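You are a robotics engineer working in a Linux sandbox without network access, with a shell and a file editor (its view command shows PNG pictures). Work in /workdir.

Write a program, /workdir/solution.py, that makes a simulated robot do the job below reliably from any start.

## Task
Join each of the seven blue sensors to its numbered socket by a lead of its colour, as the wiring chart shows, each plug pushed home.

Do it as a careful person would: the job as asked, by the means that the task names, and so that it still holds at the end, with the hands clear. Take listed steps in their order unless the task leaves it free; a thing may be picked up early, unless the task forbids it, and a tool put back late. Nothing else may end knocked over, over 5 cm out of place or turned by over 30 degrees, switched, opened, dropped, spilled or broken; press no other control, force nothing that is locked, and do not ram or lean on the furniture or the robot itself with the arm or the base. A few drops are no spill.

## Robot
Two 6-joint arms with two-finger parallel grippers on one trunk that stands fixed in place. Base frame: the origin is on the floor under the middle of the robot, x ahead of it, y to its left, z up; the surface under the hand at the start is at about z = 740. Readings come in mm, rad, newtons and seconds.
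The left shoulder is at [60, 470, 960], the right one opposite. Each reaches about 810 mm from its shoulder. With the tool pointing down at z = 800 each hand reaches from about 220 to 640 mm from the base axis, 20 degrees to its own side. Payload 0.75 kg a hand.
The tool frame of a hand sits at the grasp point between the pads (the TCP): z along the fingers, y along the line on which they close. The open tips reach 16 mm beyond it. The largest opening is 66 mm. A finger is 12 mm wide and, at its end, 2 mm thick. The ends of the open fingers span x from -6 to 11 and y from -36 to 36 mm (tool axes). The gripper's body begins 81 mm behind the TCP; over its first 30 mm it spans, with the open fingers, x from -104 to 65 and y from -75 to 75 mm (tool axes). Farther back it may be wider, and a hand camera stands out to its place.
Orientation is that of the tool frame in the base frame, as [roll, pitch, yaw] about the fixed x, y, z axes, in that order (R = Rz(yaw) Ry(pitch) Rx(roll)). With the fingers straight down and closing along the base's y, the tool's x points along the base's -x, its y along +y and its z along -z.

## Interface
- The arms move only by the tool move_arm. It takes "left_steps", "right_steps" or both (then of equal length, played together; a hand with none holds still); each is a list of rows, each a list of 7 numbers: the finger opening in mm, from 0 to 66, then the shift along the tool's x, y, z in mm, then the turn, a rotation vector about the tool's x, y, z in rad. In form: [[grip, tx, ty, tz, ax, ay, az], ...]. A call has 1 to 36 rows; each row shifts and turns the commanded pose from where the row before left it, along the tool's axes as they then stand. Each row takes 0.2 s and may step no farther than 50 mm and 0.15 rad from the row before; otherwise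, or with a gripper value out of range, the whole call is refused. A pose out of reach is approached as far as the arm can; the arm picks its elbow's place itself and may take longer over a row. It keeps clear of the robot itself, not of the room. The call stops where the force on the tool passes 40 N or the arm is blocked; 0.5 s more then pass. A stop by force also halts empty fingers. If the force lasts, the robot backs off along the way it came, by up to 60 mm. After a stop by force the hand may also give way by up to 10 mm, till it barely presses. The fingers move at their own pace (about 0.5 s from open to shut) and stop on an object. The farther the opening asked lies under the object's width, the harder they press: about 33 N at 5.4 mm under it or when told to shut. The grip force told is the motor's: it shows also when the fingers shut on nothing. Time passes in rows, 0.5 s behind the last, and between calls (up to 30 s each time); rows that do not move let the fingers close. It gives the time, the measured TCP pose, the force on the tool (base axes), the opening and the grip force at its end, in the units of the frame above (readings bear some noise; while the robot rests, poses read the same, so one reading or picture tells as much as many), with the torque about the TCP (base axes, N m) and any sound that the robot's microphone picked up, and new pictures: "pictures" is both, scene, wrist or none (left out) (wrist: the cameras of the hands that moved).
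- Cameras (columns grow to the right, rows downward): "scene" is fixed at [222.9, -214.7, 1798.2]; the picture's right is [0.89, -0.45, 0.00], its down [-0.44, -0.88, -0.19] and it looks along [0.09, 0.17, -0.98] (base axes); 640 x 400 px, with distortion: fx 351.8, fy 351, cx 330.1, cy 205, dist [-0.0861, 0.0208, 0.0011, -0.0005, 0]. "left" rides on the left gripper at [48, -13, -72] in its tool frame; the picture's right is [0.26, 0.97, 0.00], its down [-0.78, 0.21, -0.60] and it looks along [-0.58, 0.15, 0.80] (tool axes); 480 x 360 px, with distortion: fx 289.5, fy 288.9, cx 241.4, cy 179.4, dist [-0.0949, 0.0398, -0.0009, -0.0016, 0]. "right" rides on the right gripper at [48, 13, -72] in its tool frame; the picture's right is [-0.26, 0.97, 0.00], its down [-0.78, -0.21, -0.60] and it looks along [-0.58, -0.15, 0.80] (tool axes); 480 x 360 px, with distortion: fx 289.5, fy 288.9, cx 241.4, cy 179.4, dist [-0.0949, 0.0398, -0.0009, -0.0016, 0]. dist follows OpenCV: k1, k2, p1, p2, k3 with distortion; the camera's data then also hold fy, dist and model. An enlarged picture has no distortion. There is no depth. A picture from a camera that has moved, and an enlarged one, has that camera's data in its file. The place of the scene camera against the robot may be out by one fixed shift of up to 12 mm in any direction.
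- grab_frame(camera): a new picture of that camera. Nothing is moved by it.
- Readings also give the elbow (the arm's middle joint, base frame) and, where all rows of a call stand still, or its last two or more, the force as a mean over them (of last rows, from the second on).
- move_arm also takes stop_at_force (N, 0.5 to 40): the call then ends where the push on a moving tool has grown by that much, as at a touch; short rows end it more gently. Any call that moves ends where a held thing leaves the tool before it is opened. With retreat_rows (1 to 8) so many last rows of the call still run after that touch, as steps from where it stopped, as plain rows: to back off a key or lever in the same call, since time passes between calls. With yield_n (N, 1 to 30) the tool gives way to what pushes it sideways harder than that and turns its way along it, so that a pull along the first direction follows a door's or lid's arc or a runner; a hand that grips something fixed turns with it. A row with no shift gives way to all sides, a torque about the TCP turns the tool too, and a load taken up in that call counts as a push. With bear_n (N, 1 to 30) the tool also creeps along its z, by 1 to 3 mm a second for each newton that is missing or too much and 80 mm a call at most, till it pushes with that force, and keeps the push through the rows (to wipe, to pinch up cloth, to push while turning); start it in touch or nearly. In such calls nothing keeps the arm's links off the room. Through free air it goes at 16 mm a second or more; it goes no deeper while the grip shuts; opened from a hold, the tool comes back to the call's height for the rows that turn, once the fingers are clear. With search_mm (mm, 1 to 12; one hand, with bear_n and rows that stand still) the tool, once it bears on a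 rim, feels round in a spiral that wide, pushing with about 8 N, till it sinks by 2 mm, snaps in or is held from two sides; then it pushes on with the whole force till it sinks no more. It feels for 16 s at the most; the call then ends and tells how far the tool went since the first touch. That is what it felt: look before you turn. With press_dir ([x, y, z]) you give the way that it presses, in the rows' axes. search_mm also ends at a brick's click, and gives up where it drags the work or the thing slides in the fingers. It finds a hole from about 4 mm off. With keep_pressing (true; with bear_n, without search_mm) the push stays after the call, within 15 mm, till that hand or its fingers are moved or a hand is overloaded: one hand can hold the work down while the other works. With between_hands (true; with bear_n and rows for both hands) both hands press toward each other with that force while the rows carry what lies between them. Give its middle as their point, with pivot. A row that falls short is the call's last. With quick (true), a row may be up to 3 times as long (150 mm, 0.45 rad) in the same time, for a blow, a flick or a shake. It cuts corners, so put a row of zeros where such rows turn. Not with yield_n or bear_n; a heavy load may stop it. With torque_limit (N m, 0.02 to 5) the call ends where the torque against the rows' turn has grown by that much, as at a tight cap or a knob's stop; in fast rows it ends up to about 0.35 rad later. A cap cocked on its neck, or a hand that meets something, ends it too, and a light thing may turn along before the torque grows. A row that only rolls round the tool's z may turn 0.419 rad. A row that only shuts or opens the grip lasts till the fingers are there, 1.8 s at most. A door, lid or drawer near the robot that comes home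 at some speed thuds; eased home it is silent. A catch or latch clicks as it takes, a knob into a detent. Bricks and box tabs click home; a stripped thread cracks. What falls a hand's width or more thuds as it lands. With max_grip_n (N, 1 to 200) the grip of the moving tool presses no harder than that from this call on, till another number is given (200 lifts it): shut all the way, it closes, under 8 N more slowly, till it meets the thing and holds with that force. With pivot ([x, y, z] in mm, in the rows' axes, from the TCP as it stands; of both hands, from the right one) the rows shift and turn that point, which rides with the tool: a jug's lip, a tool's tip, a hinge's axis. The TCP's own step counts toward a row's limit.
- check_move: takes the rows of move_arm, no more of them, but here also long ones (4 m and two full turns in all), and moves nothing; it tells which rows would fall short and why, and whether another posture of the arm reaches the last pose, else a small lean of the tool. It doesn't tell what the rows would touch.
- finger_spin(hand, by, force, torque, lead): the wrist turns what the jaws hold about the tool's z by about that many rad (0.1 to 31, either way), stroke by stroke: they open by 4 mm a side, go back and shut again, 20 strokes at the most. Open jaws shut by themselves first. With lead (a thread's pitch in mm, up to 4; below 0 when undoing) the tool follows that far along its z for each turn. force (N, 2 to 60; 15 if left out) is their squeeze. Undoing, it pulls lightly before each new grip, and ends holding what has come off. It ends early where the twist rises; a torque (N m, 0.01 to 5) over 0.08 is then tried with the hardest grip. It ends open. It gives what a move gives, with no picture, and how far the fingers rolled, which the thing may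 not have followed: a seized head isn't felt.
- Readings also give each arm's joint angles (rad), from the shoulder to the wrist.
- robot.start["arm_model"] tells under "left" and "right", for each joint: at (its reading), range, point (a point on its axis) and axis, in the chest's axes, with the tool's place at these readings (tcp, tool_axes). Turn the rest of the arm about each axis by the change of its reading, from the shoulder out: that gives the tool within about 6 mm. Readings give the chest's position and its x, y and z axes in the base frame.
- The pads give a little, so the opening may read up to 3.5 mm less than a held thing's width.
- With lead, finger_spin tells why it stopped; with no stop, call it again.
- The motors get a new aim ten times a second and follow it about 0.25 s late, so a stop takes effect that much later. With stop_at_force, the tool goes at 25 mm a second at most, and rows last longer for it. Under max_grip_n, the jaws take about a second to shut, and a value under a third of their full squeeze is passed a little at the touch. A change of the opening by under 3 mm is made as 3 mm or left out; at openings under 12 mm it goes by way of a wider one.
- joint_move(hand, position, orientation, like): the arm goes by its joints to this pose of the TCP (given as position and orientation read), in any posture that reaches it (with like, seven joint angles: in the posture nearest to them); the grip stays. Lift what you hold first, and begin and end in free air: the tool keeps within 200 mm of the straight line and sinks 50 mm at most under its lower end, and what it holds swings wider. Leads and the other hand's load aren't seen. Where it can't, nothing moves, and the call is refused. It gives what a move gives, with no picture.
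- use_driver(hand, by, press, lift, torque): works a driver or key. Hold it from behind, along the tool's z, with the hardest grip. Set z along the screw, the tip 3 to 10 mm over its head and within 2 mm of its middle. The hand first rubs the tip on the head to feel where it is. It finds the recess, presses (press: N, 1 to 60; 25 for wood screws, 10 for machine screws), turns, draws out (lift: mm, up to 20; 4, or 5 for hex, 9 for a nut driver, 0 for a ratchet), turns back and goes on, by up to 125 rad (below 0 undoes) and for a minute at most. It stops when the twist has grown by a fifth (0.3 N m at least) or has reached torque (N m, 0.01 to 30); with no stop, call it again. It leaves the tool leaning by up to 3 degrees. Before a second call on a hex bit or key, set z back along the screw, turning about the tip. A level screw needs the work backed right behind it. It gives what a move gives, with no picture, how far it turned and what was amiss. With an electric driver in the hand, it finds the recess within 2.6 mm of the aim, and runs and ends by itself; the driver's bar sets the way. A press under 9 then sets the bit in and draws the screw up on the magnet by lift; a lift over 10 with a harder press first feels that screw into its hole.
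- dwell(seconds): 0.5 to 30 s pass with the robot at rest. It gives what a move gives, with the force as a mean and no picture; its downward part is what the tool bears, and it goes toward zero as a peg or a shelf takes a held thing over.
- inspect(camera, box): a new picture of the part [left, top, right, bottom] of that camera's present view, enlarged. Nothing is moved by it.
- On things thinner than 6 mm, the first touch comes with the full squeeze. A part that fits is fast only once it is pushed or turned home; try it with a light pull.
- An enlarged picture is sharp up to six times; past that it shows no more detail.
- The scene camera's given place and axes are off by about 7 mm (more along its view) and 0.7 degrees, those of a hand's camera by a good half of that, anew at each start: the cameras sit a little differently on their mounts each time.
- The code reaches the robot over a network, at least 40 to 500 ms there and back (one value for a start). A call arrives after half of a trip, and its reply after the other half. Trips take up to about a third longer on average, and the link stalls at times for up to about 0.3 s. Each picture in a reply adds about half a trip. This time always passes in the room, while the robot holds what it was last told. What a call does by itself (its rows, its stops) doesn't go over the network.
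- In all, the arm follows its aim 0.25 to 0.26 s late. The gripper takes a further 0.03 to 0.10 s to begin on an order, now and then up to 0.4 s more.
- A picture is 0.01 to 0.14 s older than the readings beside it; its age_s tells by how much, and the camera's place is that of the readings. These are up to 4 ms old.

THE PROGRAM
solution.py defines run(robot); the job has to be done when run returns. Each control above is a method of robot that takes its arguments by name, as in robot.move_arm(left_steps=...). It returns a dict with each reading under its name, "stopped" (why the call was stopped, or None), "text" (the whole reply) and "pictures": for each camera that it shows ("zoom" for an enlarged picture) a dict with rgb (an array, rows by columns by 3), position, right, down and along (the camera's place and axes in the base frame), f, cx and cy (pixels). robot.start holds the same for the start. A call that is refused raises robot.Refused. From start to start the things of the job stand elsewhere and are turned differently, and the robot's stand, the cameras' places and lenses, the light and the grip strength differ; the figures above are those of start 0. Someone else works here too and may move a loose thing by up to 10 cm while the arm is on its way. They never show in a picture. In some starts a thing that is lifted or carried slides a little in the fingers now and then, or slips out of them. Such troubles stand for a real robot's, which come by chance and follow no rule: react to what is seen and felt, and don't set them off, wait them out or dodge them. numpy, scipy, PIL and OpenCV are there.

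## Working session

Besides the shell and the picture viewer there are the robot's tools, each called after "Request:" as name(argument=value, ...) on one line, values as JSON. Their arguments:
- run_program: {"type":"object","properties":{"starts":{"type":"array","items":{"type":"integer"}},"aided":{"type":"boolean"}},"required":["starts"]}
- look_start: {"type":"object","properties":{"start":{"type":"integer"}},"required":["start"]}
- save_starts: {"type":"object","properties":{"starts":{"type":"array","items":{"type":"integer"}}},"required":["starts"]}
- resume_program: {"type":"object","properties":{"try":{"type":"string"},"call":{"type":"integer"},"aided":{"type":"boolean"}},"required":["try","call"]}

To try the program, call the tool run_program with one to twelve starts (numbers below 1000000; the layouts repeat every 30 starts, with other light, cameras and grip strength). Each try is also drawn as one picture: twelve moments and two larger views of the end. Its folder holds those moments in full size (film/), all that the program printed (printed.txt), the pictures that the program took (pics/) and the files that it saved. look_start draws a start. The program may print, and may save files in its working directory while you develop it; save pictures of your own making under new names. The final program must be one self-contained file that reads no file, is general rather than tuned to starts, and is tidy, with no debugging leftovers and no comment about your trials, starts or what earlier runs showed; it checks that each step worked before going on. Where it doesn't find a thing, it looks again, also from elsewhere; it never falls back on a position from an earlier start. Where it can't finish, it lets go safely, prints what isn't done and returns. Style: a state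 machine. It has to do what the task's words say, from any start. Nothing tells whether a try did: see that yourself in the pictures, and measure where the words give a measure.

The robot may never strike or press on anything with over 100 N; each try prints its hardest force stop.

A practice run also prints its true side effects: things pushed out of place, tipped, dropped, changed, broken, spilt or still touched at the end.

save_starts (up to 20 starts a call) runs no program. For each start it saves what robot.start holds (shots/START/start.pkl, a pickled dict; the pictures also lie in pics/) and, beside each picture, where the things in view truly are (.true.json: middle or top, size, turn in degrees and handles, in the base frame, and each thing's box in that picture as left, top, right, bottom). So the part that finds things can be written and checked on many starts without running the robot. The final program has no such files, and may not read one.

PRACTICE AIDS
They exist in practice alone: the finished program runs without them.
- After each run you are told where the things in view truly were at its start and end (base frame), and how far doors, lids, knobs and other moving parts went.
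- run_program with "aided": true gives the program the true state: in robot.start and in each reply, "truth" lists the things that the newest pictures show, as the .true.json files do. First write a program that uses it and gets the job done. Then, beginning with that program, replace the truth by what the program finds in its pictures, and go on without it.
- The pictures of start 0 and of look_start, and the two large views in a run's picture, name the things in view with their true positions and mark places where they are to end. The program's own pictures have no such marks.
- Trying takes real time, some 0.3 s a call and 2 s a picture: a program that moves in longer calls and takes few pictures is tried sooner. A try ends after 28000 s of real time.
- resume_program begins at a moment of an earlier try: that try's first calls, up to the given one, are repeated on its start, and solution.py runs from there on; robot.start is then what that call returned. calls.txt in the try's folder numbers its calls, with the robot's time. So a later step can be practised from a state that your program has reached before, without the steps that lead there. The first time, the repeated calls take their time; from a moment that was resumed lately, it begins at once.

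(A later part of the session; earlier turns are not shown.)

```bash
cd /workdir && ls && wc -l src/* e_lib.py e9.py e10.py && cat src/a_geom.py src/b_panel.py
```

```text
base.py
dev.py
e1.py
e10.py
e2.py
e3.py
e4.py
e5.py
e6.py
e7.py
e8.py
e9.py
e_lib.py
fit1.py
fit2.py
fit3.py
fit4.py
fit5.py
fit6.py
fit7.py
kin.py
lg
pics
plot.py
runs
shots
show.py
solution.py
src
start0
t1.py
t2.py
util.py
v
  150 src/a_geom.py
  155 src/b_panel.py
  179 src/c_plug.py
  119 src/d_arm.py
   75 src/x_rig.py
   31 e_lib.py
   27 e9.py
   35 e10.py
  771 total
import itertools
import time

import cv2
import numpy as np
from scipy import ndimage
from scipy.optimize import least_squares, linear_sum_assignment
from scipy.spatial.transform import Rotation

HANDS = ("left", "right")
SIDE = {"left": -1, "right": 1}
UP = np.array([0.0, 0.0, 1.0])
TABLE = 740.0


def unit(v):
    v = np.asarray(v, float)
    return v / np.linalg.norm(v, axis=-1, keepdims=True)


def turn(rotvec):
    return cv2.Rodrigues(np.asarray(rotvec, float))[0]


def turn_of(R):
    return Rotation.from_matrix(R).as_rotvec()


def rot(axis, a):
    c, s = np.cos(a), np.sin(a)
    if axis == 0:
        return np.array([[1, 0, 0], [0, c, -s], [0, s, c]])
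    if axis == 1:
        return np.array([[c, 0, s], [0, 1, 0], [-s, 0, c]])
    return np.array([[c, -s, 0], [s, c, 0], [0, 0, 1]])


def heading(azimuth):
    return np.array([np.cos(azimuth), np.sin(azimuth), 0.0])


def leaning(azimuth, lean, side=1):
    """Tool axes with the fingers leaning from straight down toward an azimuth.
    With side 1 the hand camera is on the underside, with -1 on the upper side."""
    h = heading(azimuth)
    z = np.sin(lean) * h - np.cos(lean) * UP
    x = -side * (np.cos(lean) * h + np.sin(lean) * UP)
    return np.stack([x, np.cross(z, x), z], 1)


# ---------------------------------------------------------------- arm kinematics

UPPER_ARM = np.array([60.0, 0.0, 300.0])
FOREARM = 300.0
HAND_LENGTH = 199.7
TOOL_AT_ZERO = np.array([[0, 0, 1.0], [0, 1, 0], [-1, 0, 0]])
JOINT_LOW = np.array([-3.054, -1.815, 0.3, -3.054, -1.833, -3.054])
JOINT_HIGH = np.array([3.054, 1.222, 3.107, 3.054, 2.199, 3.054])


def shoulder(hand):
    return np.array([60.0, -470.0 * SIDE[hand], 960.0])


def forward(hand, q):
    s = SIDE[hand]
    upper = rot(2, s * q[0]) @ rot(1, q[1])
    fore = upper @ rot(1, q[2] - np.pi / 2)
    R = fore @ rot(0, s * q[3]) @ rot(1, q[4]) @ rot(0, s * q[5]) @ TOOL_AT_ZERO
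    return shoulder(hand) + upper @ UPPER_ARM + fore[:, 0] * FOREARM + R[:, 2] * HAND_LENGTH, R


def inverse(hand, p, R, bend=1):
    """Joint angles for a tool pose (bend: sign of the wrist's pitch), or None."""
    s = SIDE[hand]
    w = p - R[:, 2] * HAND_LENGTH - shoulder(hand)
    length, crook = np.linalg.norm(UPPER_ARM), np.arctan2(UPPER_ARM[0], UPPER_ARM[2])
    c = (w @ w - length ** 2 - FOREARM ** 2) / (2 * length * FOREARM)
    if abs(c) > 1:
        return None
    e = np.arccos(c)
    waist = np.arctan2(w[1], w[0])
    lift = np.arctan2(np.hypot(w[0], w[1]), w[2]) - crook - np.arctan2(
        FOREARM * np.sin(e), length + FOREARM * np.cos(e))
    M = (rot(2, waist) @ rot(1, lift + e + crook - np.pi / 2)).T @ R @ TOOL_AT_ZERO.T
    return np.array([s * waist, lift, e + crook, s * np.arctan2(bend * M[1, 0], -bend * M[2, 0]),
                     bend * np.arccos(np.clip(M[0, 0], -1, 1)),
                     s * np.arctan2(bend * M[0, 1], bend * M[0, 2])])


# ---------------------------------------------------------------- cameras

class View:
    """A picture with its camera: place p and axes R (right, down, along as columns)."""

    def __init__(self, picture):
        self.rgb = np.asarray(picture["rgb"])
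        self.p = np.array(picture["position"], float)
        u, _, v = np.linalg.svd(np.stack([picture[k] for k in ("right", "down", "along")], 1))
        self.R = u @ v
        self.f = np.array([picture["f"], picture.get("fy", picture["f"])], float)
        self.c = np.array([picture["cx"], picture["cy"]], float)
        dist = picture.get("dist")
        self.dist = np.zeros(5) if dist is None else np.array(dist, float)
        self.size = np.array(self.rgb.shape[1::-1])

    def project(self, points, pose=None):
        p, R = pose or (self.p, self.R)
        d = (np.asarray(points, float) - p) @ R
        z = np.maximum(d[..., 2], 1.0)
        x, y = np.clip(d[..., 0] / z, -3, 3), np.clip(d[..., 1] / z, -3, 3)
        k1, k2, p1, p2, _ = self.dist
        r2 = np.minimum(x * x + y * y, 2.0)
        g = 1 + k1 * r2 + k2 * r2 * r2
        return np.stack([x * g + 2 * p1 * x * y + p2 * (r2 + 2 * x * x),
                         y * g + p1 * (r2 + 2 * y * y) + 2 * p2 * x * y], -1) * self.f + self.c

    def rays(self, pixels):
        n = (np.asarray(pixels, float).reshape(-1, 1, 2) - self.c) / self.f
        n = cv2.undistortPointsIter(n, np.eye(3), self.dist, None, None, (3, 20, 1e-8))[:, 0]
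        return np.c_[n, np.ones(len(n))] @ self.R.T

    def on_level(self, pixels, z):
        d = self.rays(pixels)
        return self.p + d * ((z - self.p[2]) / d[:, 2])[:, None]

    def inside(self, pixels, margin=0):
        return ((pixels >= margin) & (pixels <= self.size - 1 - margin)).all(-1)

    def sample(self, points, image=None):
        return sample(self.rgb if image is None else image, self.project(points))


def sample(image, pixels):
    """Bilinear samples of an image at an array of pixel positions."""
    flat = np.asarray(pixels, np.float32).reshape(-1, 2)
    grid = np.zeros((-(-len(flat) // 512) * 512, 2), np.float32)
    grid[:len(flat)] = flat
    out = cv2.remap(image, grid.reshape(-1, 512, 2), None, cv2.INTER_LINEAR,
                    borderMode=cv2.BORDER_REPLICATE)
    return out.reshape(len(grid), -1)[:len(flat)].reshape(pixels.shape[:-1] + image.shape[2:])


def nudged(pose, d):
    """A pose shifted by d[:3] and turned about its own place by d[3:]."""
    return pose[0] + d[:3], turn(d[3:]) @ pose[1]


def pose_change(a, b):
    return np.r_[b[0] - a[0], turn_of(b[1] @ a[1].T)]


# ---------------------------------------------------------------- the panel

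PITCH, ROW_GAP = 44.0, 115.0
SOCKET_TOP, SENSOR_TOP = TABLE + 38.0, TABLE + 52.0
# Holes 0-6 are the sockets and 7-13 the sensors, each from left to right, about the panel's middle.
HOLES = np.array([[(r - 0.5) * ROW_GAP, (3 - k) * PITCH, (SOCKET_TOP, SENSOR_TOP)[r]]
                  for r in (0, 1) for k in range(7)])


class Panel:
    def __init__(self, middle, yaw):
        self.p, self.R, self.yaw = np.array([middle[0], middle[1], 0.0]), rot(2, yaw), yaw
        self.holes = self.world(HOLES)

    def world(self, points):
        return np.asarray(points, float) @ self.R.T + self.p

    def local(self, points):
        return (np.asarray(points, float) - self.p) @ self.R


def dark_spots(view):
    """Middles of the dark elliptical spots in a picture."""
    grey = cv2.GaussianBlur(view.rgb.astype(np.float32).mean(2), (0, 0), 0.6)
    spots = []
    for level in range(10, 100, 3):
        _, labels, stats, middles = cv2.connectedComponentsWithStats(
            (grey < level).astype(np.uint8), connectivity=4)
        for k in np.nonzero((stats[:, 4] > 20) & (stats[:, 4] < 1500))[0]:
            x, y, w, h, area = stats[k]
            if not view.inside(np.array([[x, y], [x + w, y + h]]), 2).all():
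                continue
            m = cv2.moments((labels[y:y + h, x:x + w] == k).astype(np.uint8), True)
            low, high = np.linalg.eigvalsh([[m["mu20"], m["mu11"]], [m["mu11"], m["mu02"]]]) / area
            if high < 6 * low and area > 0.97 * 4 * np.pi * np.sqrt(low * high):
                spots.append((area, middles[k]))
    kept = []
    for _, spot in sorted(spots, key=lambda s: -s[0]):
        if all(np.linalg.norm(spot - other) > 5 for other in kept):
            kept.append(spot)
    return np.array(kept).reshape(-1, 2)


def blueness(rgb):
    r, g, b = np.moveaxis(rgb.astype(np.float32), -1, 0)
    return (b > 1.9 * r + 12) & (b > 1.4 * g)


def match_panel(view):
    """The panel that best explains the dark spots, with the pixels of its holes (NaN: unseen)."""
    spots = dark_spots(view)
    if len(spots) < 8:
        return None
    levels = [view.on_level(spots, z)[:, :2] for z in (SOCKET_TOP, SENSOR_TOP)]
    blue = cv2.blur(blueness(view.rgb).astype(np.float32), (3, 3))
    best = None
    for a, b in itertools.permutations(levels[1], 2):
        if abs(np.linalg.norm(a - b) - PITCH) > 6 or a[1] <= b[1]:
            continue
        yaw = np.arctan2(b[0] - a[0], a[1] - b[1])
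        for k in range(7, 14):
            model = HOLES @ rot(2, yaw).T
            model = model[:, :2] - model[k, :2] + a
            for _ in range(3):
                gaps = np.vstack([np.linalg.norm(model[7 * r:7 * r + 7, None] - levels[r], axis=2)
                                  for r in (0, 1)])
                near, good = gaps.argmin(1), gaps.min(1) < 9
                found = np.array([levels[i // 7][j] for i, j in enumerate(near)])
                if good.sum() < 3:
                    break
                A = cv2.estimateAffinePartial2D(HOLES[good, :2], found[good], ransacReprojThreshold=50)[0]
                model = HOLES[:, :2] @ A[:, :2].T + A[:, 2]
            else:
                panel = Panel(A[:, 2], np.arctan2(A[1, 0], A[0, 0]))
                score = good.sum() + view.sample(panel.holes[7:] + panel.R[:, 0] * 11, blue).sum() / 2
                if best is None or score > best[0]:
                    best = score, panel, np.where(good[:, None], spots[near], np.nan)
    if best is None or best[0] < 11:
        return None
    return best[1:]


def fit_pose(view, spread, points, pixels, normals=None, noise=0.3, start=None):
    """Robust correction of a camera's pose from image points (or edge points with their
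    normals), under a prior covariance. Returns it with its covariance and the residuals."""
    prior, pose = np.linalg.inv(spread), (view.p, view.R)
    d = np.zeros(6) if start is None else start.copy()
    steps = np.diag([0.01] * 3 + [1e-5] * 3)

    def residual(x):
        r = view.project(points, nudged(pose, x)) - pixels
        return r.ravel() if normals is None else (r * normals).sum(1)

    for round_ in range(8):
        r = residual(d)
        J = np.stack([(residual(d + s) - r) / s.sum() for s in steps], 1)
        scale = max(2.5 * noise, np.median(abs(r)) * (3 if round_ < 5 else 0))
        w = 1 / (1 + (r / scale) ** 2) ** 2 / noise ** 2
        H = prior + J.T @ (J * w[:, None])
        d -= np.linalg.solve(H, prior @ d + J.T @ (w * r))
    return d, np.linalg.inv(H), residual(d)


class Calibration:
    """Kalman filter for what the readings don't tell. The world is tied to the panel; the state
    is the base's place in it, and for each arm six joint offsets and its camera's mounting."""

    ARM = np.r_[np.radians([0.5, 0.5, 0.7, 2.2, 2.2, 2.8]), [3.5] * 3, np.radians([0.35] * 3)]
    BASE = np.r_[12.0, 12.0, 2.5, np.radians([0.15, 0.15, 0.8])]
    PLAY = np.r_[[0.6] * 3, np.radians([0.2] * 3)]

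    def __init__(self):
        self.x = np.zeros(30)
        self.P = np.diag(np.r_[self.BASE, self.ARM, self.ARM] ** 2)

    def part(self, hand, x=None):
        x = self.x if x is None else x
        return x[:6], x[6 + 12 * HANDS.index(hand):][:12]

    def tool(self, hand, q, x=None):
        """True tool pose at these joint readings."""
        base, arm = self.part(hand, x)
        p, R = forward(hand, q + arm[:6])
        B = turn(base[3:])
        return B @ (p - BENCH_MIDDLE) + BENCH_MIDDLE + base[:3], B @ R

    def joints(self, hand, p, R, bend=1):
        """Joint readings at which the tool has this true pose, or None."""
        base, arm = self.part(hand)
        B = turn(base[3:])
        q = inverse(hand, B.T @ (p - base[:3] - BENCH_MIDDLE) + BENCH_MIDDLE, B.T @ R, bend)
        return None if q is None else q - arm[:6]

    def camera(self, hand, q, mount, x=None):
        arm = self.part(hand, x)[1]
        p, R = self.tool(hand, q, x)
        at, axes = nudged(mount, arm[6:])
        return p + R @ at, R @ axes

    def spread(self, hand, q, mount):
        pose = self.camera(hand, q, mount)
        J = np.stack([pose_change(pose, self.camera(hand, q, mount, self.x + s)) / 1e-4
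                      for s in 1e-4 * np.eye(30)], 1)
        return J, J @ self.P @ J.T + np.diag(self.PLAY ** 2)

    def learn(self, J, spread, d, left_over):
        gain = self.P @ J.T @ np.linalg.inv(spread)
        self.x = self.x + gain @ d
        self.P = self.P - gain @ (spread - left_over) @ gain.T
        self.P = (self.P + self.P.T) / 2


BENCH_MIDDLE = np.array([450.0, 0.0, TABLE])
```

```bash
cd /workdir && cat src/c_plug.py src/d_arm.py
```

```text
# ---------------------------------------------------------------- plugs

COLOURS = ("yellow", "orange", "black")
# A plug's outline: (distance from its tip, radius) of tip, nut, body, shoulder and sleeve.
TIP_END, NUT_END, BODY_END, PLUG_END = 10.5, 21.6, 40.4, 51.5
OUTLINE = (((1.5, 3.8), (8.5, 3.8)), ((TIP_END, 7.3), (NUT_END, 7.3)),
           ((23.5, 6.92), (BODY_END, 6.92)), ((BODY_END, 6.92), (44.3, 3.97)),
           ((44.3, 3.97), (PLUG_END, 3.1)))
PLUG_LEVEL = TABLE + 7.2


def ramp(x, low, high):
    return np.clip((x - low) / (high - low), 0, 1).astype(np.float32)


def colour_maps(rgb, light):
    """How much each pixel looks like each lead colour; light is the bench's colour."""
    r, g, b = np.moveaxis(rgb.astype(np.float32) / np.float32(light), -1, 0)
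    warm = ramp((r - b) / (r + 0.12), 0.3, 0.55)
    hue = ramp((g - b) / np.maximum(r - b, 0.02), 0.38, 0.56)
    dark = ramp(np.maximum(np.maximum(r, g), b * 0.9), 0.62, 0.42) * (1 - warm)
    return {"yellow": warm * hue, "orange": warm * (1 - hue), "black": dark}


def plug_stencils(angle, scale):
    """Weights for the parts of a plug that points along angle, about the middle of its nut."""
    n = int(np.ceil(40 * scale))
    v, u = np.mgrid[-n:n + 1, -n:n + 1] / scale
    s = 16.5 - (u * np.cos(angle) + v * np.sin(angle))
    t = abs(v * np.cos(angle) - u * np.sin(angle))
    edge = 0.5 / scale

    def part(s0, s1, t0, t1):
        w = ramp(s, s0 - edge, s0 + edge) * ramp(s, s1 + edge, s1 - edge)
        w = w * ramp(t, t0 - edge, t0 + edge) * ramp(t, t1 + edge, t1 - edge)
        return w / w.sum()

    return {"tip": part(1.5, 9.5, -9, 3), "nut": part(13, 20, -9, 4.5),
            "body": 0.8 * part(24, 40, -9, 6) + 0.2 * part(42, 52, -9, 2.6),
            "round tip": 0.7 * part(0, 8, 5.5, 8.5) + 0.3 * part(-5, -2, -9, 4),
            "round body": 0.5 * part(24, 40, 9, 11.5) + 0.5 * part(46, 53, 5.5, 9)}


def plug_scores(maps, colour, angle, scale, flanked=False):
    """For each pixel, how well a plug with its nut there fits (at most 1)."""
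    k = plug_stencils(angle, scale)

    def mean(name, part):
        return cv2.filter2D(maps[name], -1, k[part], borderType=cv2.BORDER_REPLICATE)

    tip = mean("black", "tip") - (0.3 if flanked else 0.6) * mean("black", "round tip")
    body = mean(colour, "body") - (0.2 if flanked else 0.6) * mean(colour, "round body")
    nut = 1 - (0.7 if colour == "black" else 1) * mean(colour, "nut")
    return np.cbrt(np.maximum(tip, 0.02) * np.maximum(body, 0) ** 1.2 * np.maximum(nut, 0) ** 0.8)


class Plug:
    """A plug's tip and the unit vector from there to its cable."""

    def __init__(self, colour, tip, axis, score=0.0):
        self.colour, self.tip, self.axis, self.score = colour, np.array(tip, float), unit(axis), score

    def at(self, s):
        return self.tip + np.multiply.outer(s, self.axis)

    def seen_from(self, pose):
        return Plug(self.colour, (self.tip - pose[0]) @ pose[1], self.axis @ pose[1], self.score)

    def carried(self, pose):
        return Plug(self.colour, pose[0] + pose[1] @ self.tip, pose[1] @ self.axis, self.score)


def search_plug(view, guess, light, reach, swing, normal=None, flanked=False):
    """The best match within reach (mm) and swing (rad) of the guess, in the plane through its
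    axis that has this normal (else that faces the camera)."""
    nut = guess.at(16.5)
    side = unit(np.cross(view.p - nut if normal is None else normal, guess.axis))
    n = int(reach + 40)
    v, u = np.mgrid[-n:n + 1, -n:n + 1].astype(float)
    points = nut + u[..., None] * -guess.axis + v[..., None] * side
    pixels = view.project(points)
    maps = colour_maps(sample(cv2.GaussianBlur(view.rgb, (0, 0), 0.8), pixels), light)
    near = (1 - 0.1 * (np.hypot(u, v) / reach) ** 2) * (np.hypot(u, v) <= reach) * view.inside(pixels, 3)
    best = Plug(guess.colour, guess.tip, guess.axis)
    for angle in np.linspace(-swing, swing, 2 * int(np.ceil(swing / 0.08)) + 1):
        scores = plug_scores(maps, guess.colour, angle, 1.0, flanked) * near
        k = np.unravel_index(scores.argmax(), scores.shape)
        if scores[k] > best.score:
            axis = np.cos(angle) * guess.axis - np.sin(angle) * side
            best = Plug(guess.colour, points[k] - 16.5 * axis, axis, float(scores[k]))
    return best


def plug_edges(plug, eye):
    """Points on the edges that the plug shows to the eye, with outward directions and parts."""
    a, w = plug.axis, eye - plug.tip
    level = w @ a
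    distance = np.linalg.norm(w - level * a)
    front = (w - level * a) / distance
    side = np.cross(a, front)
    points, outward, parts = [], [], []
    for part, ((s0, r0), (s1, r1)) in enumerate(OUTLINE):
        t = np.linspace(0, 1, (7, 7, 11, 4, 6)[part] + 2)[1:-1]
        s, r, slope = s0 + t * (s1 - s0), r0 + t * (r1 - r0), (r1 - r0) / (s1 - s0)
        cos = np.clip((r + slope * (level - s)) / distance, -0.95, 0.95)
        for sign in (-1, 1):
            radial = cos[:, None] * front + sign * np.sqrt(1 - cos ** 2)[:, None] * side
            points.append(plug.at(s) + r[:, None] * radial)
            outward.append(unit(radial - slope * a))
            parts += [part] * len(t)
    rings = ((0.0, 3.0, 0.7, np.sign(level), 5), (TIP_END, 7.3, 0.45, 1, 7), (NUT_END, 7.3, 0.9, 1, 11))
    for part, (s, r, span, near, count) in enumerate(rings, 5):
        t = np.linspace(-span, span, count)
        points.append(plug.at(s) + r * (near * np.cos(t)[:, None] * front + np.sin(t)[:, None] * side))
        outward.append(np.tile(-a, (count, 1)))
        parts += [part] * count
    return np.vstack(points), np.vstack(outward), np.array(parts)


def edge_offsets(strength, offsets):
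    """Sub-sample place and height of each row's strongest peak."""
    k = 1 + strength[:, 1:-1].argmax(1)
    rows = np.arange(len(k))
    a, b, c = strength[rows, k - 1], strength[rows, k], strength[rows, k + 1]
    shift = np.clip(0.5 * (a - c) / np.minimum(a - 2 * b + c, -1e-6), -0.5, 0.5)
    return offsets[k] + shift * (offsets[1] - offsets[0]), np.where((b >= a) & (b >= c), b, 0)


def fit_plug(view, start, prior, spread, swing):
    """Refines a plug's pose on the picture's edges. The prior pose holds it with these spreads
    (mm, a number or a matrix; rad). The score becomes the share of edge points that fit."""
    image = np.sqrt(cv2.GaussianBlur(view.rgb.astype(np.float32), (0, 0), 0.7) + 4)
    sideways = unit(np.cross(prior.axis, view.p - prior.tip))
    tilts = np.stack([sideways, np.cross(prior.axis, sideways)])
    middle = prior.at(25.0)

    def plug_of(x):
        axis = unit(prior.axis + x[3:] @ tilts)
        return Plug(prior.colour, middle + x[:3] - 25.0 * axis, axis)

    x = np.r_[start.at(25.0) - middle, tilts @ start.axis / (start.axis @ prior.axis)]
    info = np.zeros((5, 5))
    info[:3, :3] = np.linalg.inv(spread if np.ndim(spread) else np.eye(3) * spread ** 2)
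    info[3:, 3:] = np.eye(2) / swing ** 2
    per_mm = view.f[0] / np.linalg.norm(middle - view.p)
    steps = np.diag([0.01] * 3 + [3e-4] * 2)
    for reach in (2.5, 2.0, 1.2, 0.8, 0.6):
        points, outward, parts = plug_edges(plug_of(x), view.p)
        pixels = view.project(points)
        normals = unit(view.project(points + 0.05 * outward) - pixels)
        span = max(reach * per_mm, 2.0)
        offsets = np.arange(-span, span + 0.1, 0.5)
        line = pixels[:, None] + offsets[:, None] * normals[:, None]
        step = sample(image, line + 0.7 * normals[:, None]) - sample(image, line - 0.7 * normals[:, None])
        strength = np.linalg.norm(step, axis=2)
        dark_inside = np.isin(parts, (0, 5)) | (np.isin(parts, (2, 3, 4, 7)) & (prior.colour == "black"))
        strength[dark_inside] = np.maximum(step[dark_inside].sum(2), 0) / 3 ** 0.5
        strength[parts == 6] = np.maximum(-step[parts == 6].sum(2), 0) / 3 ** 0.5
        if prior.colour != "black":
            coloured = np.isin(parts, (2, 3, 4, 7))
            strength[coloured] = np.maximum(step[coloured] @ np.float32([-0.8, 0, 0.8]), 0)
        found, height = edge_offsets(strength * (1 - 0.3 * (offsets / span) ** 2), offsets)
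        targets = pixels + found[:, None] * normals
        trust = ramp(height, 0.35, 1.2) * view.inside(pixels, 3) * np.where(parts == 1, 0.3, 1)

        def residual(y):
            return ((view.project(plug_edges(plug_of(y), view.p)[0]) - targets) * normals).sum(1) / per_mm

        for _ in range(3):
            r = residual(x)
            J = np.stack([(residual(x + s) - r) / s.sum() for s in steps], 1)
            w = trust / (1 + (r / (0.35 * reach)) ** 2) ** 2 / 0.15 ** 2
            x = x - np.linalg.solve(info + J.T @ (J * w[:, None]), info @ x + J.T @ (w * r))
    plug = plug_of(x)
    r = residual(x)
    plug.score = float(((abs(r) < max(0.3, 0.8 / per_mm)) & (trust > 0.1))[parts != 1].mean())
    return plug


# ---------------------------------------------------------------- moving the arms

def jacobian(hand, q):
    pose = forward(hand, q)
    return np.stack([pose_change(pose, forward(hand, q + s)) / 1e-5 for s in 1e-5 * np.eye(6)], 1)


def between(a, b, step=25.0, angle=0.1):
    """Poses along the straight way from a to b, without a."""
    d = pose_change(a, b)
    n = max(1, int(np.ceil(max(np.linalg.norm(d[:3]) / step, np.linalg.norm(d[3:]) / angle))))
    return [nudged(a, d * k / n) for k in range(1, n + 1)]


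class Arm:
    """One arm. It is steered in joint angles, each led by what friction and sag hold it back."""

    DRAG = np.array([1.8, 12.0, 6.5, 2.0, 3.0, 2.0]) * 1e-3
    SAG = np.array([0.0, 15.0, 5.0, 2.0, -1.0, 0.0]) * 1e-3
    FINE = np.array([0.5, 0.7, 0.8, 3.0, 2.0, 4.0]) * 1e-3
    STIFFNESS = np.array([55.0, 350.0, 300.0, 100.0, 48.0, 13.0]) * 1e3

    def __init__(self, robot, hand, calibration):
        self.robot, self.hand, self.calibration = robot, hand, calibration
        self.take(robot.start)
        self.told, self.grip = self.reading, 66.0
        self.lead = np.stack([-self.DRAG, self.DRAG]) - self.SAG
        view, (p, R) = View(robot.start["pictures"][hand]), forward(hand, self.q)
        self.lens, self.mount = view, (R.T @ (view.p - p), R.T @ view.R)

    def take(self, reply):
        def value(name):
            return np.array(reply[f"{self.hand}_{name}"], float)

        self.reading = value("position"), Rotation.from_euler("xyz", value("orientation")).as_matrix()
        self.q = self.merged(np.delete(value("joint angles"), 2), self.reading)
        self.force, self.gap = value("contact_force"), float(value("finger_gap"))
        self.reply = reply

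    def merged(self, q, pose):
        """The joint angles that best agree with a reading of them and one of the tool's pose."""
        weights = 5e-4 / np.array([0.15, 0.15, 0.15, 8e-4, 8e-4, 8e-4])
        J = jacobian(self.hand, q) * weights[:, None]
        gap = pose_change(forward(self.hand, q), pose) * weights
        return q + np.linalg.solve(J.T @ J + np.eye(6), J.T @ gap)

    @property
    def pose(self):
        return self.calibration.tool(self.hand, self.q)

    def joints(self, pose):
        return self.calibration.joints(self.hand, *pose)

    def play(self, aims, **options):
        """Goes through these joint aims. Returns why it was stopped, or None."""
        rows, poses = [], [self.told]
        for q in aims:
            poses += between(poses[-1], forward(self.hand, q), 45.0, 0.14)
        for (p, R), (p1, R1) in zip(poses, poses[1:]):
            rows.append([self.grip, *(R.T @ (p1 - p)).tolist(), *turn_of(R.T @ R1).tolist()])
        for k in range(0, len(rows), 36):
            self.take(self.robot.move_arm(**{self.hand + "_steps": rows[k:k + 36]}, **options))
            if self.reply["stopped"]:
                self.told = self.reading
                return self.reply["stopped"]
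        self.told = poses[-1]
        return None

    def led(self, q, way):
        share = 0.5 + 0.5 * np.clip(way / self.FINE, -1, 1) ** 3
        return q + self.lead[0] * (1 - share) + self.lead[1] * share

    def follow(self, path, **options):
        """Goes through these joint angles."""
        aims, before = [], self.q
        for q in path:
            aims.append(self.led(q, q - before))
            before = q
        return self.play(aims, **options)

    def creep(self, pose):
        """A short move that also learns how far each joint has to be led."""
        goal = self.joints(pose)
        way = goal - self.q
        stopped = self.play([self.led(goal, way)])
        miss = np.clip(goal - self.q, -0.008, 0.008) * np.array([0.6, 0.7, 0.7, 0.2, 0.3, 0.2])
        self.lead[0] += miss * np.where(way < 0, 1, 0.5)
        self.lead[1] += miss * np.where(way > 0, 1, 0.5)
        return stopped

    def settle(self, pose, within, point=(0, 0, 0), tries=8):
        """Creeps up to a pose, till a point of the tool is within these distances (level, height)."""
        for k in range(tries + 1):
            p, R = self.pose
            miss = p + R @ point - pose[0] - pose[1] @ point
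            if np.hypot(*miss[:2]) < within[0] and abs(miss[2]) < within[1]:
                return True
            if k == tries or self.creep(pose):
                return False

    def press(self, pose, force):
        """Aims at a pose, and beyond it by as much as makes the tool push with this force."""
        goal = self.joints(pose)
        flex = jacobian(self.hand, goal)[:3].T @ force / self.STIFFNESS
        aim = self.led(goal, goal - self.q) + flex
        return self.play([aim, aim])

        self.grip = float(opening)
        self.take(self.robot.move_arm(**{self.hand + "_steps": [[self.grip] + [0.0] * 6]}))

    def swing_to(self, q):
        """A joint move through free air, after which the told pose is known exactly."""
        p, R = forward(self.hand, q)
        self.take(self.robot.joint_move(hand=self.hand, position=p.tolist(), like=np.insert(q, 2, 0).tolist(),
                                        orientation=Rotation.from_matrix(R).as_euler("xyz").tolist()))
        self.told = p, R
```

```bash
cd /workdir && cat src/x_rig.py e_lib.py e9.py; cat dev.py show.py lg
```

```text
import pickle
np.set_printoptions(precision=2,suppress=True,linewidth=200)
LOG=open('log.txt','w')
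def log(*a): print(*a,file=LOG,flush=True)
DEG=np.r_[1,1,1,57.3,57.3,57.3]
class XArm(Arm):
    hist=[]
    def take(s,r):
        Arm.take(s,r)
        extra=[l for l in r.get('text','').split('\n') if not l.startswith(('left','right','chest','clock','stops so','new pic','enlarged'))]
        if hasattr(s,'told') and (r['stopped'] or extra): log('   TEXT',r['clock'],r['stopped'],extra)
    def play(s,aims,**kw):
        r=Arm.play(s,aims,**kw); s.hist.append((s.hand,aims[-1],s.q,s.force,s.reply[s.hand+'_wrist_torque'],r,np.delete(s.reply[s.hand+'_joint angles'],2),s.reading)); return r
    def note(s,tag='',goal=None):
        log(tag,s.hand,s.reply['clock'],s.pose[0] if goal is None else pose_change(goal,s.pose)*DEG,'lag',((inverse(s.hand,*s.told)-s.q)*1e3).round(1),'F',s.force,'gap',s.gap,'q',s.q)
    def go(s,p,R,grip=None,step=25,fine=None,point=(0,0,0),**kw):
        if grip is not None: s.grip=float(grip)
        goal=(np.array(p,float),R); path=[s.joints(x) for x in between(s.pose,goal,step)]
        if any(q is None for q in path) or abs(np.diff([s.q]+path,axis=0)).max()>.4:
            q=path[-1]; n=int(abs(q-s.q).max()/.08)+1; path=[s.q+(q-s.q)*k/n for k in range(1,n+1)]
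        r=s.follow(path,**kw); n=len(s.hist)
        if fine: s.settle(goal,fine,point)
        s.note(f'go+{len(s.hist)-n}',goal); return r
class Rig:
    def __init__(s,robot):
        s.r=robot; s.n=0; s.cal=Calibration(); s.arm={h:XArm(robot,h,s.cal) for h in HANDS}
        s.scene=View(robot.start['pictures']['scene'])
    def pic(s,cam,box=None,name=None):
        r=s.r.grab_frame(camera=cam) if box is None else s.r.inspect(camera=cam,box=[int(b) for b in box])
        c=r['pictures'][cam if box is None else 'zoom']; v=View(c); s.n+=1; s.truth=r.get('truth')
        if cam=='scene': v.p,v.R=s.scene.p,s.scene.R
        else:
            a=s.arm[cam]; p,R=a.mount; Rt=v.R@R.T; q=v.q=a.merged(a.q,(v.p-Rt@p,Rt))
            v.p,v.R=s.cal.camera(cam,q,a.mount); v.tool=s.cal.tool(cam,q)
        pickle.dump((name,cam,v.__dict__,s.panel.__dict__ if hasattr(s,'panel') else None),open(f'p{s.n:03d}_{name}.pkl','wb'))
        return v
    def zoom(s,P,w,name):
        u,v=s.scene.project(P); W,H=s.scene.size; hh=w*H/W
        u=np.clip(u,w/2,W-w/2); v=np.clip(v,hh/2,H-hh/2)
        return s.pic('scene',[u-w/2,v-hh/2,u+w/2,v+hh/2],name=name)
    def park(s,h): s.arm[h].swing_to(inverse(h,np.array([330,-600*SIDE[h],1100.]),leaning(0,0))); s.arm[h].note('park')
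    def setup(s):
        for h in HANDS: s.park(h)
        v=s.pic('scene',name='all'); s.things=s.truth; P=v.on_level(np.argwhere(blueness(v.rgb))[:,::-1],SENSOR_TOP); P=P[(P[:,0]<680)&(P[:,0]>400)&(abs(P[:,1])<330)]
        C=(np.percentile(P,3,axis=0)+np.percentile(P,97,axis=0))/2+[-45,0,0]
        v=s.zoom(C,150,'z'); s.panel,px=match_panel(v); ok=np.isfinite(px[:,0])
        d,_,r=fit_pose(v,np.diag(np.r_[6,6,10,.01,.01,.01]**2),s.panel.holes[ok],px[ok]); s.scene.p,s.scene.R=nudged((v.p,v.R),d); log('panel',s.panel.p,s.panel.yaw,ok.sum(),d,r.std())
    def calibrate(s,h):
        sg=-SIDE[h]; C=s.panel.world([0,0,785]); a=s.arm[h]
        for az,tl,dist in ((-15,5,320),(-45,10,250),(-90,25,250),(15,30,220),(-40,40,200)):
            R=leaning(np.radians(az*sg),np.radians(tl)); p,A=a.mount; cam=C-R@unit(A@[0,-.33,1])*dist
            while (q:=inverse(h,cam-R@p,R)) is None or q[2]<.5: cam=cam+[0,sg*10,0]
            a.go(cam-R@p,R); v=s.pic(h,name='cal'); m=match_panel(v)
            if m is None: log('no match'); continue
            J,S=s.cal.spread(h,v.q,a.mount); best=None
            for sh in (-1,0,1):
                ok=np.isfinite(m[1][:,0]); d,L,r=fit_pose(v,S,s.panel.holes[ok]+s.panel.R[:,1]*PITCH*sh,m[1][ok]); c=d@np.linalg.solve(S,d)+5*abs(sh)
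                if best is None or c<best[0]: best=c,d,L,r
            c,d,L,r=best; log('cal',ok.sum(),d*DEG,r.std(),'chi',c)
            if c<40: s.cal.learn(J,S,d,L)
        log(s.cal.x*np.r_[1,1,1,[57]*9,1,1,1,[57]*9,1,1,1,[57]*3])
    def zoomhand(s,h,P,k,name):
        a=s.arm[h]; v=a.lens; u,w=v.project(P,s.cal.camera(h,a.q,a.mount)); W,H=v.size/k/2
        u=np.clip(u,W,v.size[0]-W); w=np.clip(w,H,v.size[1]-H)
        return s.pic(h,[u-W,w-H,u+W,w+H],name)
    def seeplug(s,h,guess,reach,swing,normal=None,name='plug',k=2):
        v=s.zoomhand(h,guess.at(22),k,name); light=np.median(v.rgb.reshape(-1,3),0) if normal is not None else s.light; s.light=light
        p=search_plug(v,guess,light,reach,swing,normal); sc=p.score
        p=fit_plug(v,p,p,4,.2); log(name,p.tip,p.axis,round(sc,2),round(p.score,2)); return p,v
    def lookat(s,h,P,az,ln,dist,name,grip=None):
        a=s.arm[h]; R=leaning(np.radians(az),np.radians(ln),-1); p,A=a.mount; cam=P-R@unit(A@[0,-.3,1])*dist
        while (q:=a.joints((cam-R@p,R))) is None or q[2]<.5: cam=cam+[0,-SIDE[h]*10,0]
        a.go(cam-R@p,R); return s.pic(h,name=name)
    def done(s): pickle.dump(XArm.hist,open('hist.pkl','wb'))
LEAN=np.radians(35)
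def pick(g,h,p):
    a=g.arm[h]
    def grasp(p):
        az=np.arctan2(-p.axis[1],-p.axis[0]); R=leaning(az+np.pi,-LEAN); c=p.at(31.); c[2]=PLUG_LEVEL
        return c-R@[2.5,0,8],R
    T,R=grasp(p); a.go(T+[0,0,110],R,grip=32); a.go(T+[0,0,40],R)
    p,v=g.seeplug(h,p,16,.3,UP,'pre'); T,R=grasp(p)
    a.go(T+[0,0,12],R,fine=(1.,2)); a.go(T,R,fine=(1.,.7)); a.set_grip(0); a.note('shut'); held=p.seen_from(a.pose)
    a.go(T+[0,0,15],R); p,v=g.seeplug(h,held.carried(a.pose),5,.25,None,'held'); held=p.seen_from(v.tool); log('held',held.tip,held.axis); return held
def upright(held,az):
    R=leaning(az,np.pi/2-LEAN); x=np.cross(R@held.axis,UP); return turn(unit(x)*np.arcsin(np.linalg.norm(x)))@R
def insert(g,h,held,k,az,off=(0,0,0),up=150):
    a=g.arm[h]; H=g.panel.holes[k]+off; R=upright(held,az); a.go(H-R@held.tip+[0,0,25],R)
    p,v=g.seeplug(h,held.carried(a.pose),5,.25,None,'hover',1.5); held=p.seen_from(v.tool); log('held',held.tip,held.axis)
    R=upright(held,az); T=H-R@held.tip; g.zoom(T,220,'s')
    for z in (12,6): a.creep((T+[0,0,z],R)); a.note('down',(T+[0,0,z],R))
    a.go(T+[0,0,2.5],R,fine=(.6,1),point=held.tip); p,v=g.seeplug(h,held.carried(a.pose),3,.1,None,'near',1.5); log('tip-hole',p.tip-g.panel.holes[k])
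    for z,F in ((-2,0),(-6,0),(-10.5,0),(-10.5,6),(-10.5,12),(-10.5,18)):
        a.press((T+[0,0,z],R),-F*UP); a.note(f'push {z} {F}',(T,R))
    a.press(a.pose,0*UP); a.set_grip(26); g.pic(h,name='rel'); T,R=a.pose
    a.go(T-R[:,2]*50,R); g.pic(h,name='rel'); a.go(T-R[:,2]*50+[0,0,up],R)

def things(g): return g.things['things'] if isinstance(g.things,dict) else g.things
def tplug(g,t):
    c=np.array(t['centre'])+g.cal.x[:3]*[1,1,0]; d=heading(np.radians(t['yaw']+90)); d*=np.sign(d[1])*-np.sign(c[1]-g.panel.p[1]); return Plug(t['name'].split()[0],c+d*25.5,-d)
def jgo(a,p,R,tag='jgo'):
    q=a.joints((np.array(p,float),R)); n=int(abs(q-a.q).max()/.1)+1; a.follow([a.q+(q-a.q)*k/n for k in range(1,n+1)]); a.note(tag,(np.array(p,float),R))
def hanging(g,h,low=800,high=1000):
    g.pic(h,name='look'); T=[t for t in (g.truth['things'] if isinstance(g.truth,dict) else g.truth) if t['name'].endswith('plug') and low<t['centre'][2]<high]
    log(T); t=min(T,key=lambda t:t['centre'][2]); c=np.array(t['centre'])+g.cal.x[:3]*[1,1,0]; return Plug(t['name'].split()[0],c-25.5*UP,UP)
def run(robot):
    r=np.radians
    g=Rig(robot); g.setup(); g.calibrate('left'); g.park('left'); h='right'; g.calibrate(h); a=g.arm[h]; o=g.arm['left']
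    T=[t for t in things(g) if t['name'].endswith('plug') and t['centre'][1]<-100 and t['centre'][0]>320]
    T.sort(key=lambda t:t['centre'][0]); held=pick(g,h,tplug(g,T[1]))
    P,R=a.pose; x=g.panel.p[0]-57.5-60; H=g.panel.holes[5]
    a.go(P+[0,-60,200],R); Ro=leaning(0,r(55))@rot(2,-np.pi/2)
    jgo(a,P+[30,-90,410],Ro); a.go([x,-170,1170],Ro)
    R=leaning(r(-90),r(80)); o.grip=40.; jgo(o,[x-30,100,880],R)
    for k in range(4): b=hanging(g,'left',760); robot.dwell(seconds=.8)
    b,v=g.seeplug('left',b,15,.5,None,'look')
    C=b.at(66.)-R[:,2]*6
    o.go(C-R[:,2]*50,R,grip=30); b,v=g.seeplug('left',b,15,.5,None,'look',1.3); C=b.at(66.)-R[:,2]*6
    o.go(C,R,fine=(1.5,2)); o.set_grip(0); o.note('cable'); g.pic('left',name='look')
    a.go(H+[-40,0,200],upright(held,0.)); o.go([H[0]-100,H[1]+190,900],R);  g.zoom(H,260,'s'); g.pic('left',name='look')
    insert(g,h,held,5,0.,up=20); g.zoom(H,260,'s')
    g.pic('left',name='look'); R2=leaning(r(90),r(55)); B=np.array([H[0]-130,H[1],980])
    P,Rr=a.pose; a.go(P+[-30,-150,60],Rr); jgo(a,B+[0,-160,40],R2); o.go(B,R); g.zoom(H,260,'s')
    b=hanging(g,h,850,990); b,v=g.seeplug(h,b,15,.5,None,'look')
    w=np.cross(UP,b.axis); R2=turn(unit(w)*np.arcsin(np.linalg.norm(w)))@R2; C=b.at(31.)-R2@[2.5,0,8]
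    a.go(C-R2[:,2]*20-[0,30,0],R2,grip=32); a.go(C,R2,fine=(1,1)); g.pic(h,name='look'); g.zoom(H,260,'s'); a.set_grip(0); a.note('shut'); held=b.seen_from(a.pose)
    o.set_grip(30); P,R=o.pose; o.go(P-R[:,2]*120,R)
    p,v=g.seeplug(h,held.carried(a.pose),5,.25,None,'held'); held=p.seen_from(v.tool); log('held',held.tip,held.axis)
    S=g.panel.holes[13]; a.go([H[0]-60,S[1]-40,1000],upright(held,r(85))); g.pic('left',name='look'); a.go(S+[0,0,180],upright(held,r(85))); g.pic('left',name='look')
    insert(g,h,held,13,r(85)); g.pic('left',name='look')
    g.park(h); g.park('left'); g.zoom(H,260,'s'); g.lookat(h,g.panel.holes[5]+[50,0,60],100,60,400,'s'); g.lookat(h,g.panel.holes[5]+[50,0,60],20,60,350,'s')
    g.done()
import glob,pickle,sys,json
for _f in sorted(glob.glob('src/[a-w]_*.py')): exec(compile(open(_f).read(),_f,'exec'))
from util import sheet
np.set_printoptions(precision=2,suppress=True,linewidth=200)
def lv(f):
    t=pickle.load(open(f,'rb')); v=View.__new__(View); v.__dict__=t[2]; v.name=f.split('/')[-1][1:-4]; v.cam=t[1]
    if t[3] is not None: v.panel=Panel(t[3]['p'],t[3]['yaw'])
    return v
def views(run,*pats):
    run=sorted(glob.glob('runs/'+run+'*'))[-1]
    return [lv(f) for f in sorted(f for p in pats for f in glob.glob(f'{run}/p[0-9][0-9][0-9]*_{p}.pkl'))]
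def canvas(v,k=2): return cv2.resize(v.rgb[:,:,::-1],None,fx=k,fy=k,interpolation=cv2.INTER_CUBIC)
def dots(im,px,k=2,col=(0,0,255),r=1):
    for u in np.reshape(px,(-1,2)):
        if np.isfinite(u).all() and abs(u).max()<5000: cv2.circle(im,tuple(((u+.5)*k*8-4).astype(int).tolist()),r*8,col,-1,cv2.LINE_AA,3)
def drawplug(im,v,p,k=2,col=(0,0,255)): dots(im,v.project(plug_edges(p,v.p)[0]),k,col)
def jac(h,q):
    a=forward(h,q); return np.stack([pose_change(a,forward(h,q+s))/1e-5 for s in 1e-5*np.eye(6)],1)
import sys; from util import *
run=sorted(glob.glob('runs/'+sys.argv[1]+'*'))[-1]; pats=sys.argv[2].split(',')
fs=sorted(f for p in pats for f in glob.glob(f'{run}/p[0-9][0-9][0-9]*_{p}.pkl'))
if len(sys.argv)>3: a,b=sys.argv[3].split(':'); fs=fs[int(a):int(b)]
ims=[]
for f in fs:
    im=pickle.load(open(f,'rb'))[2]['rgb'][:,:,::-1].copy(); im=cv2.resize(im,None,fx=480/im.shape[1],fy=480/im.shape[1],interpolation=cv2.INTER_AREA)
    cv2.putText(im,f.split('/')[-1][1:-4],(4,16),0,.5,(0,0,255),1); ims.append(im)
sheet(ims,'v/a.png',4,gain=1.4)
#!/bin/bash
cat runs/$1*/log.txt | sed 's/right //; s/  */ /g; s/\[ /[/g; s/ \]/]/g' | cut -c1-${3:-170} | sed -n "${2:-1,\$}p"
```

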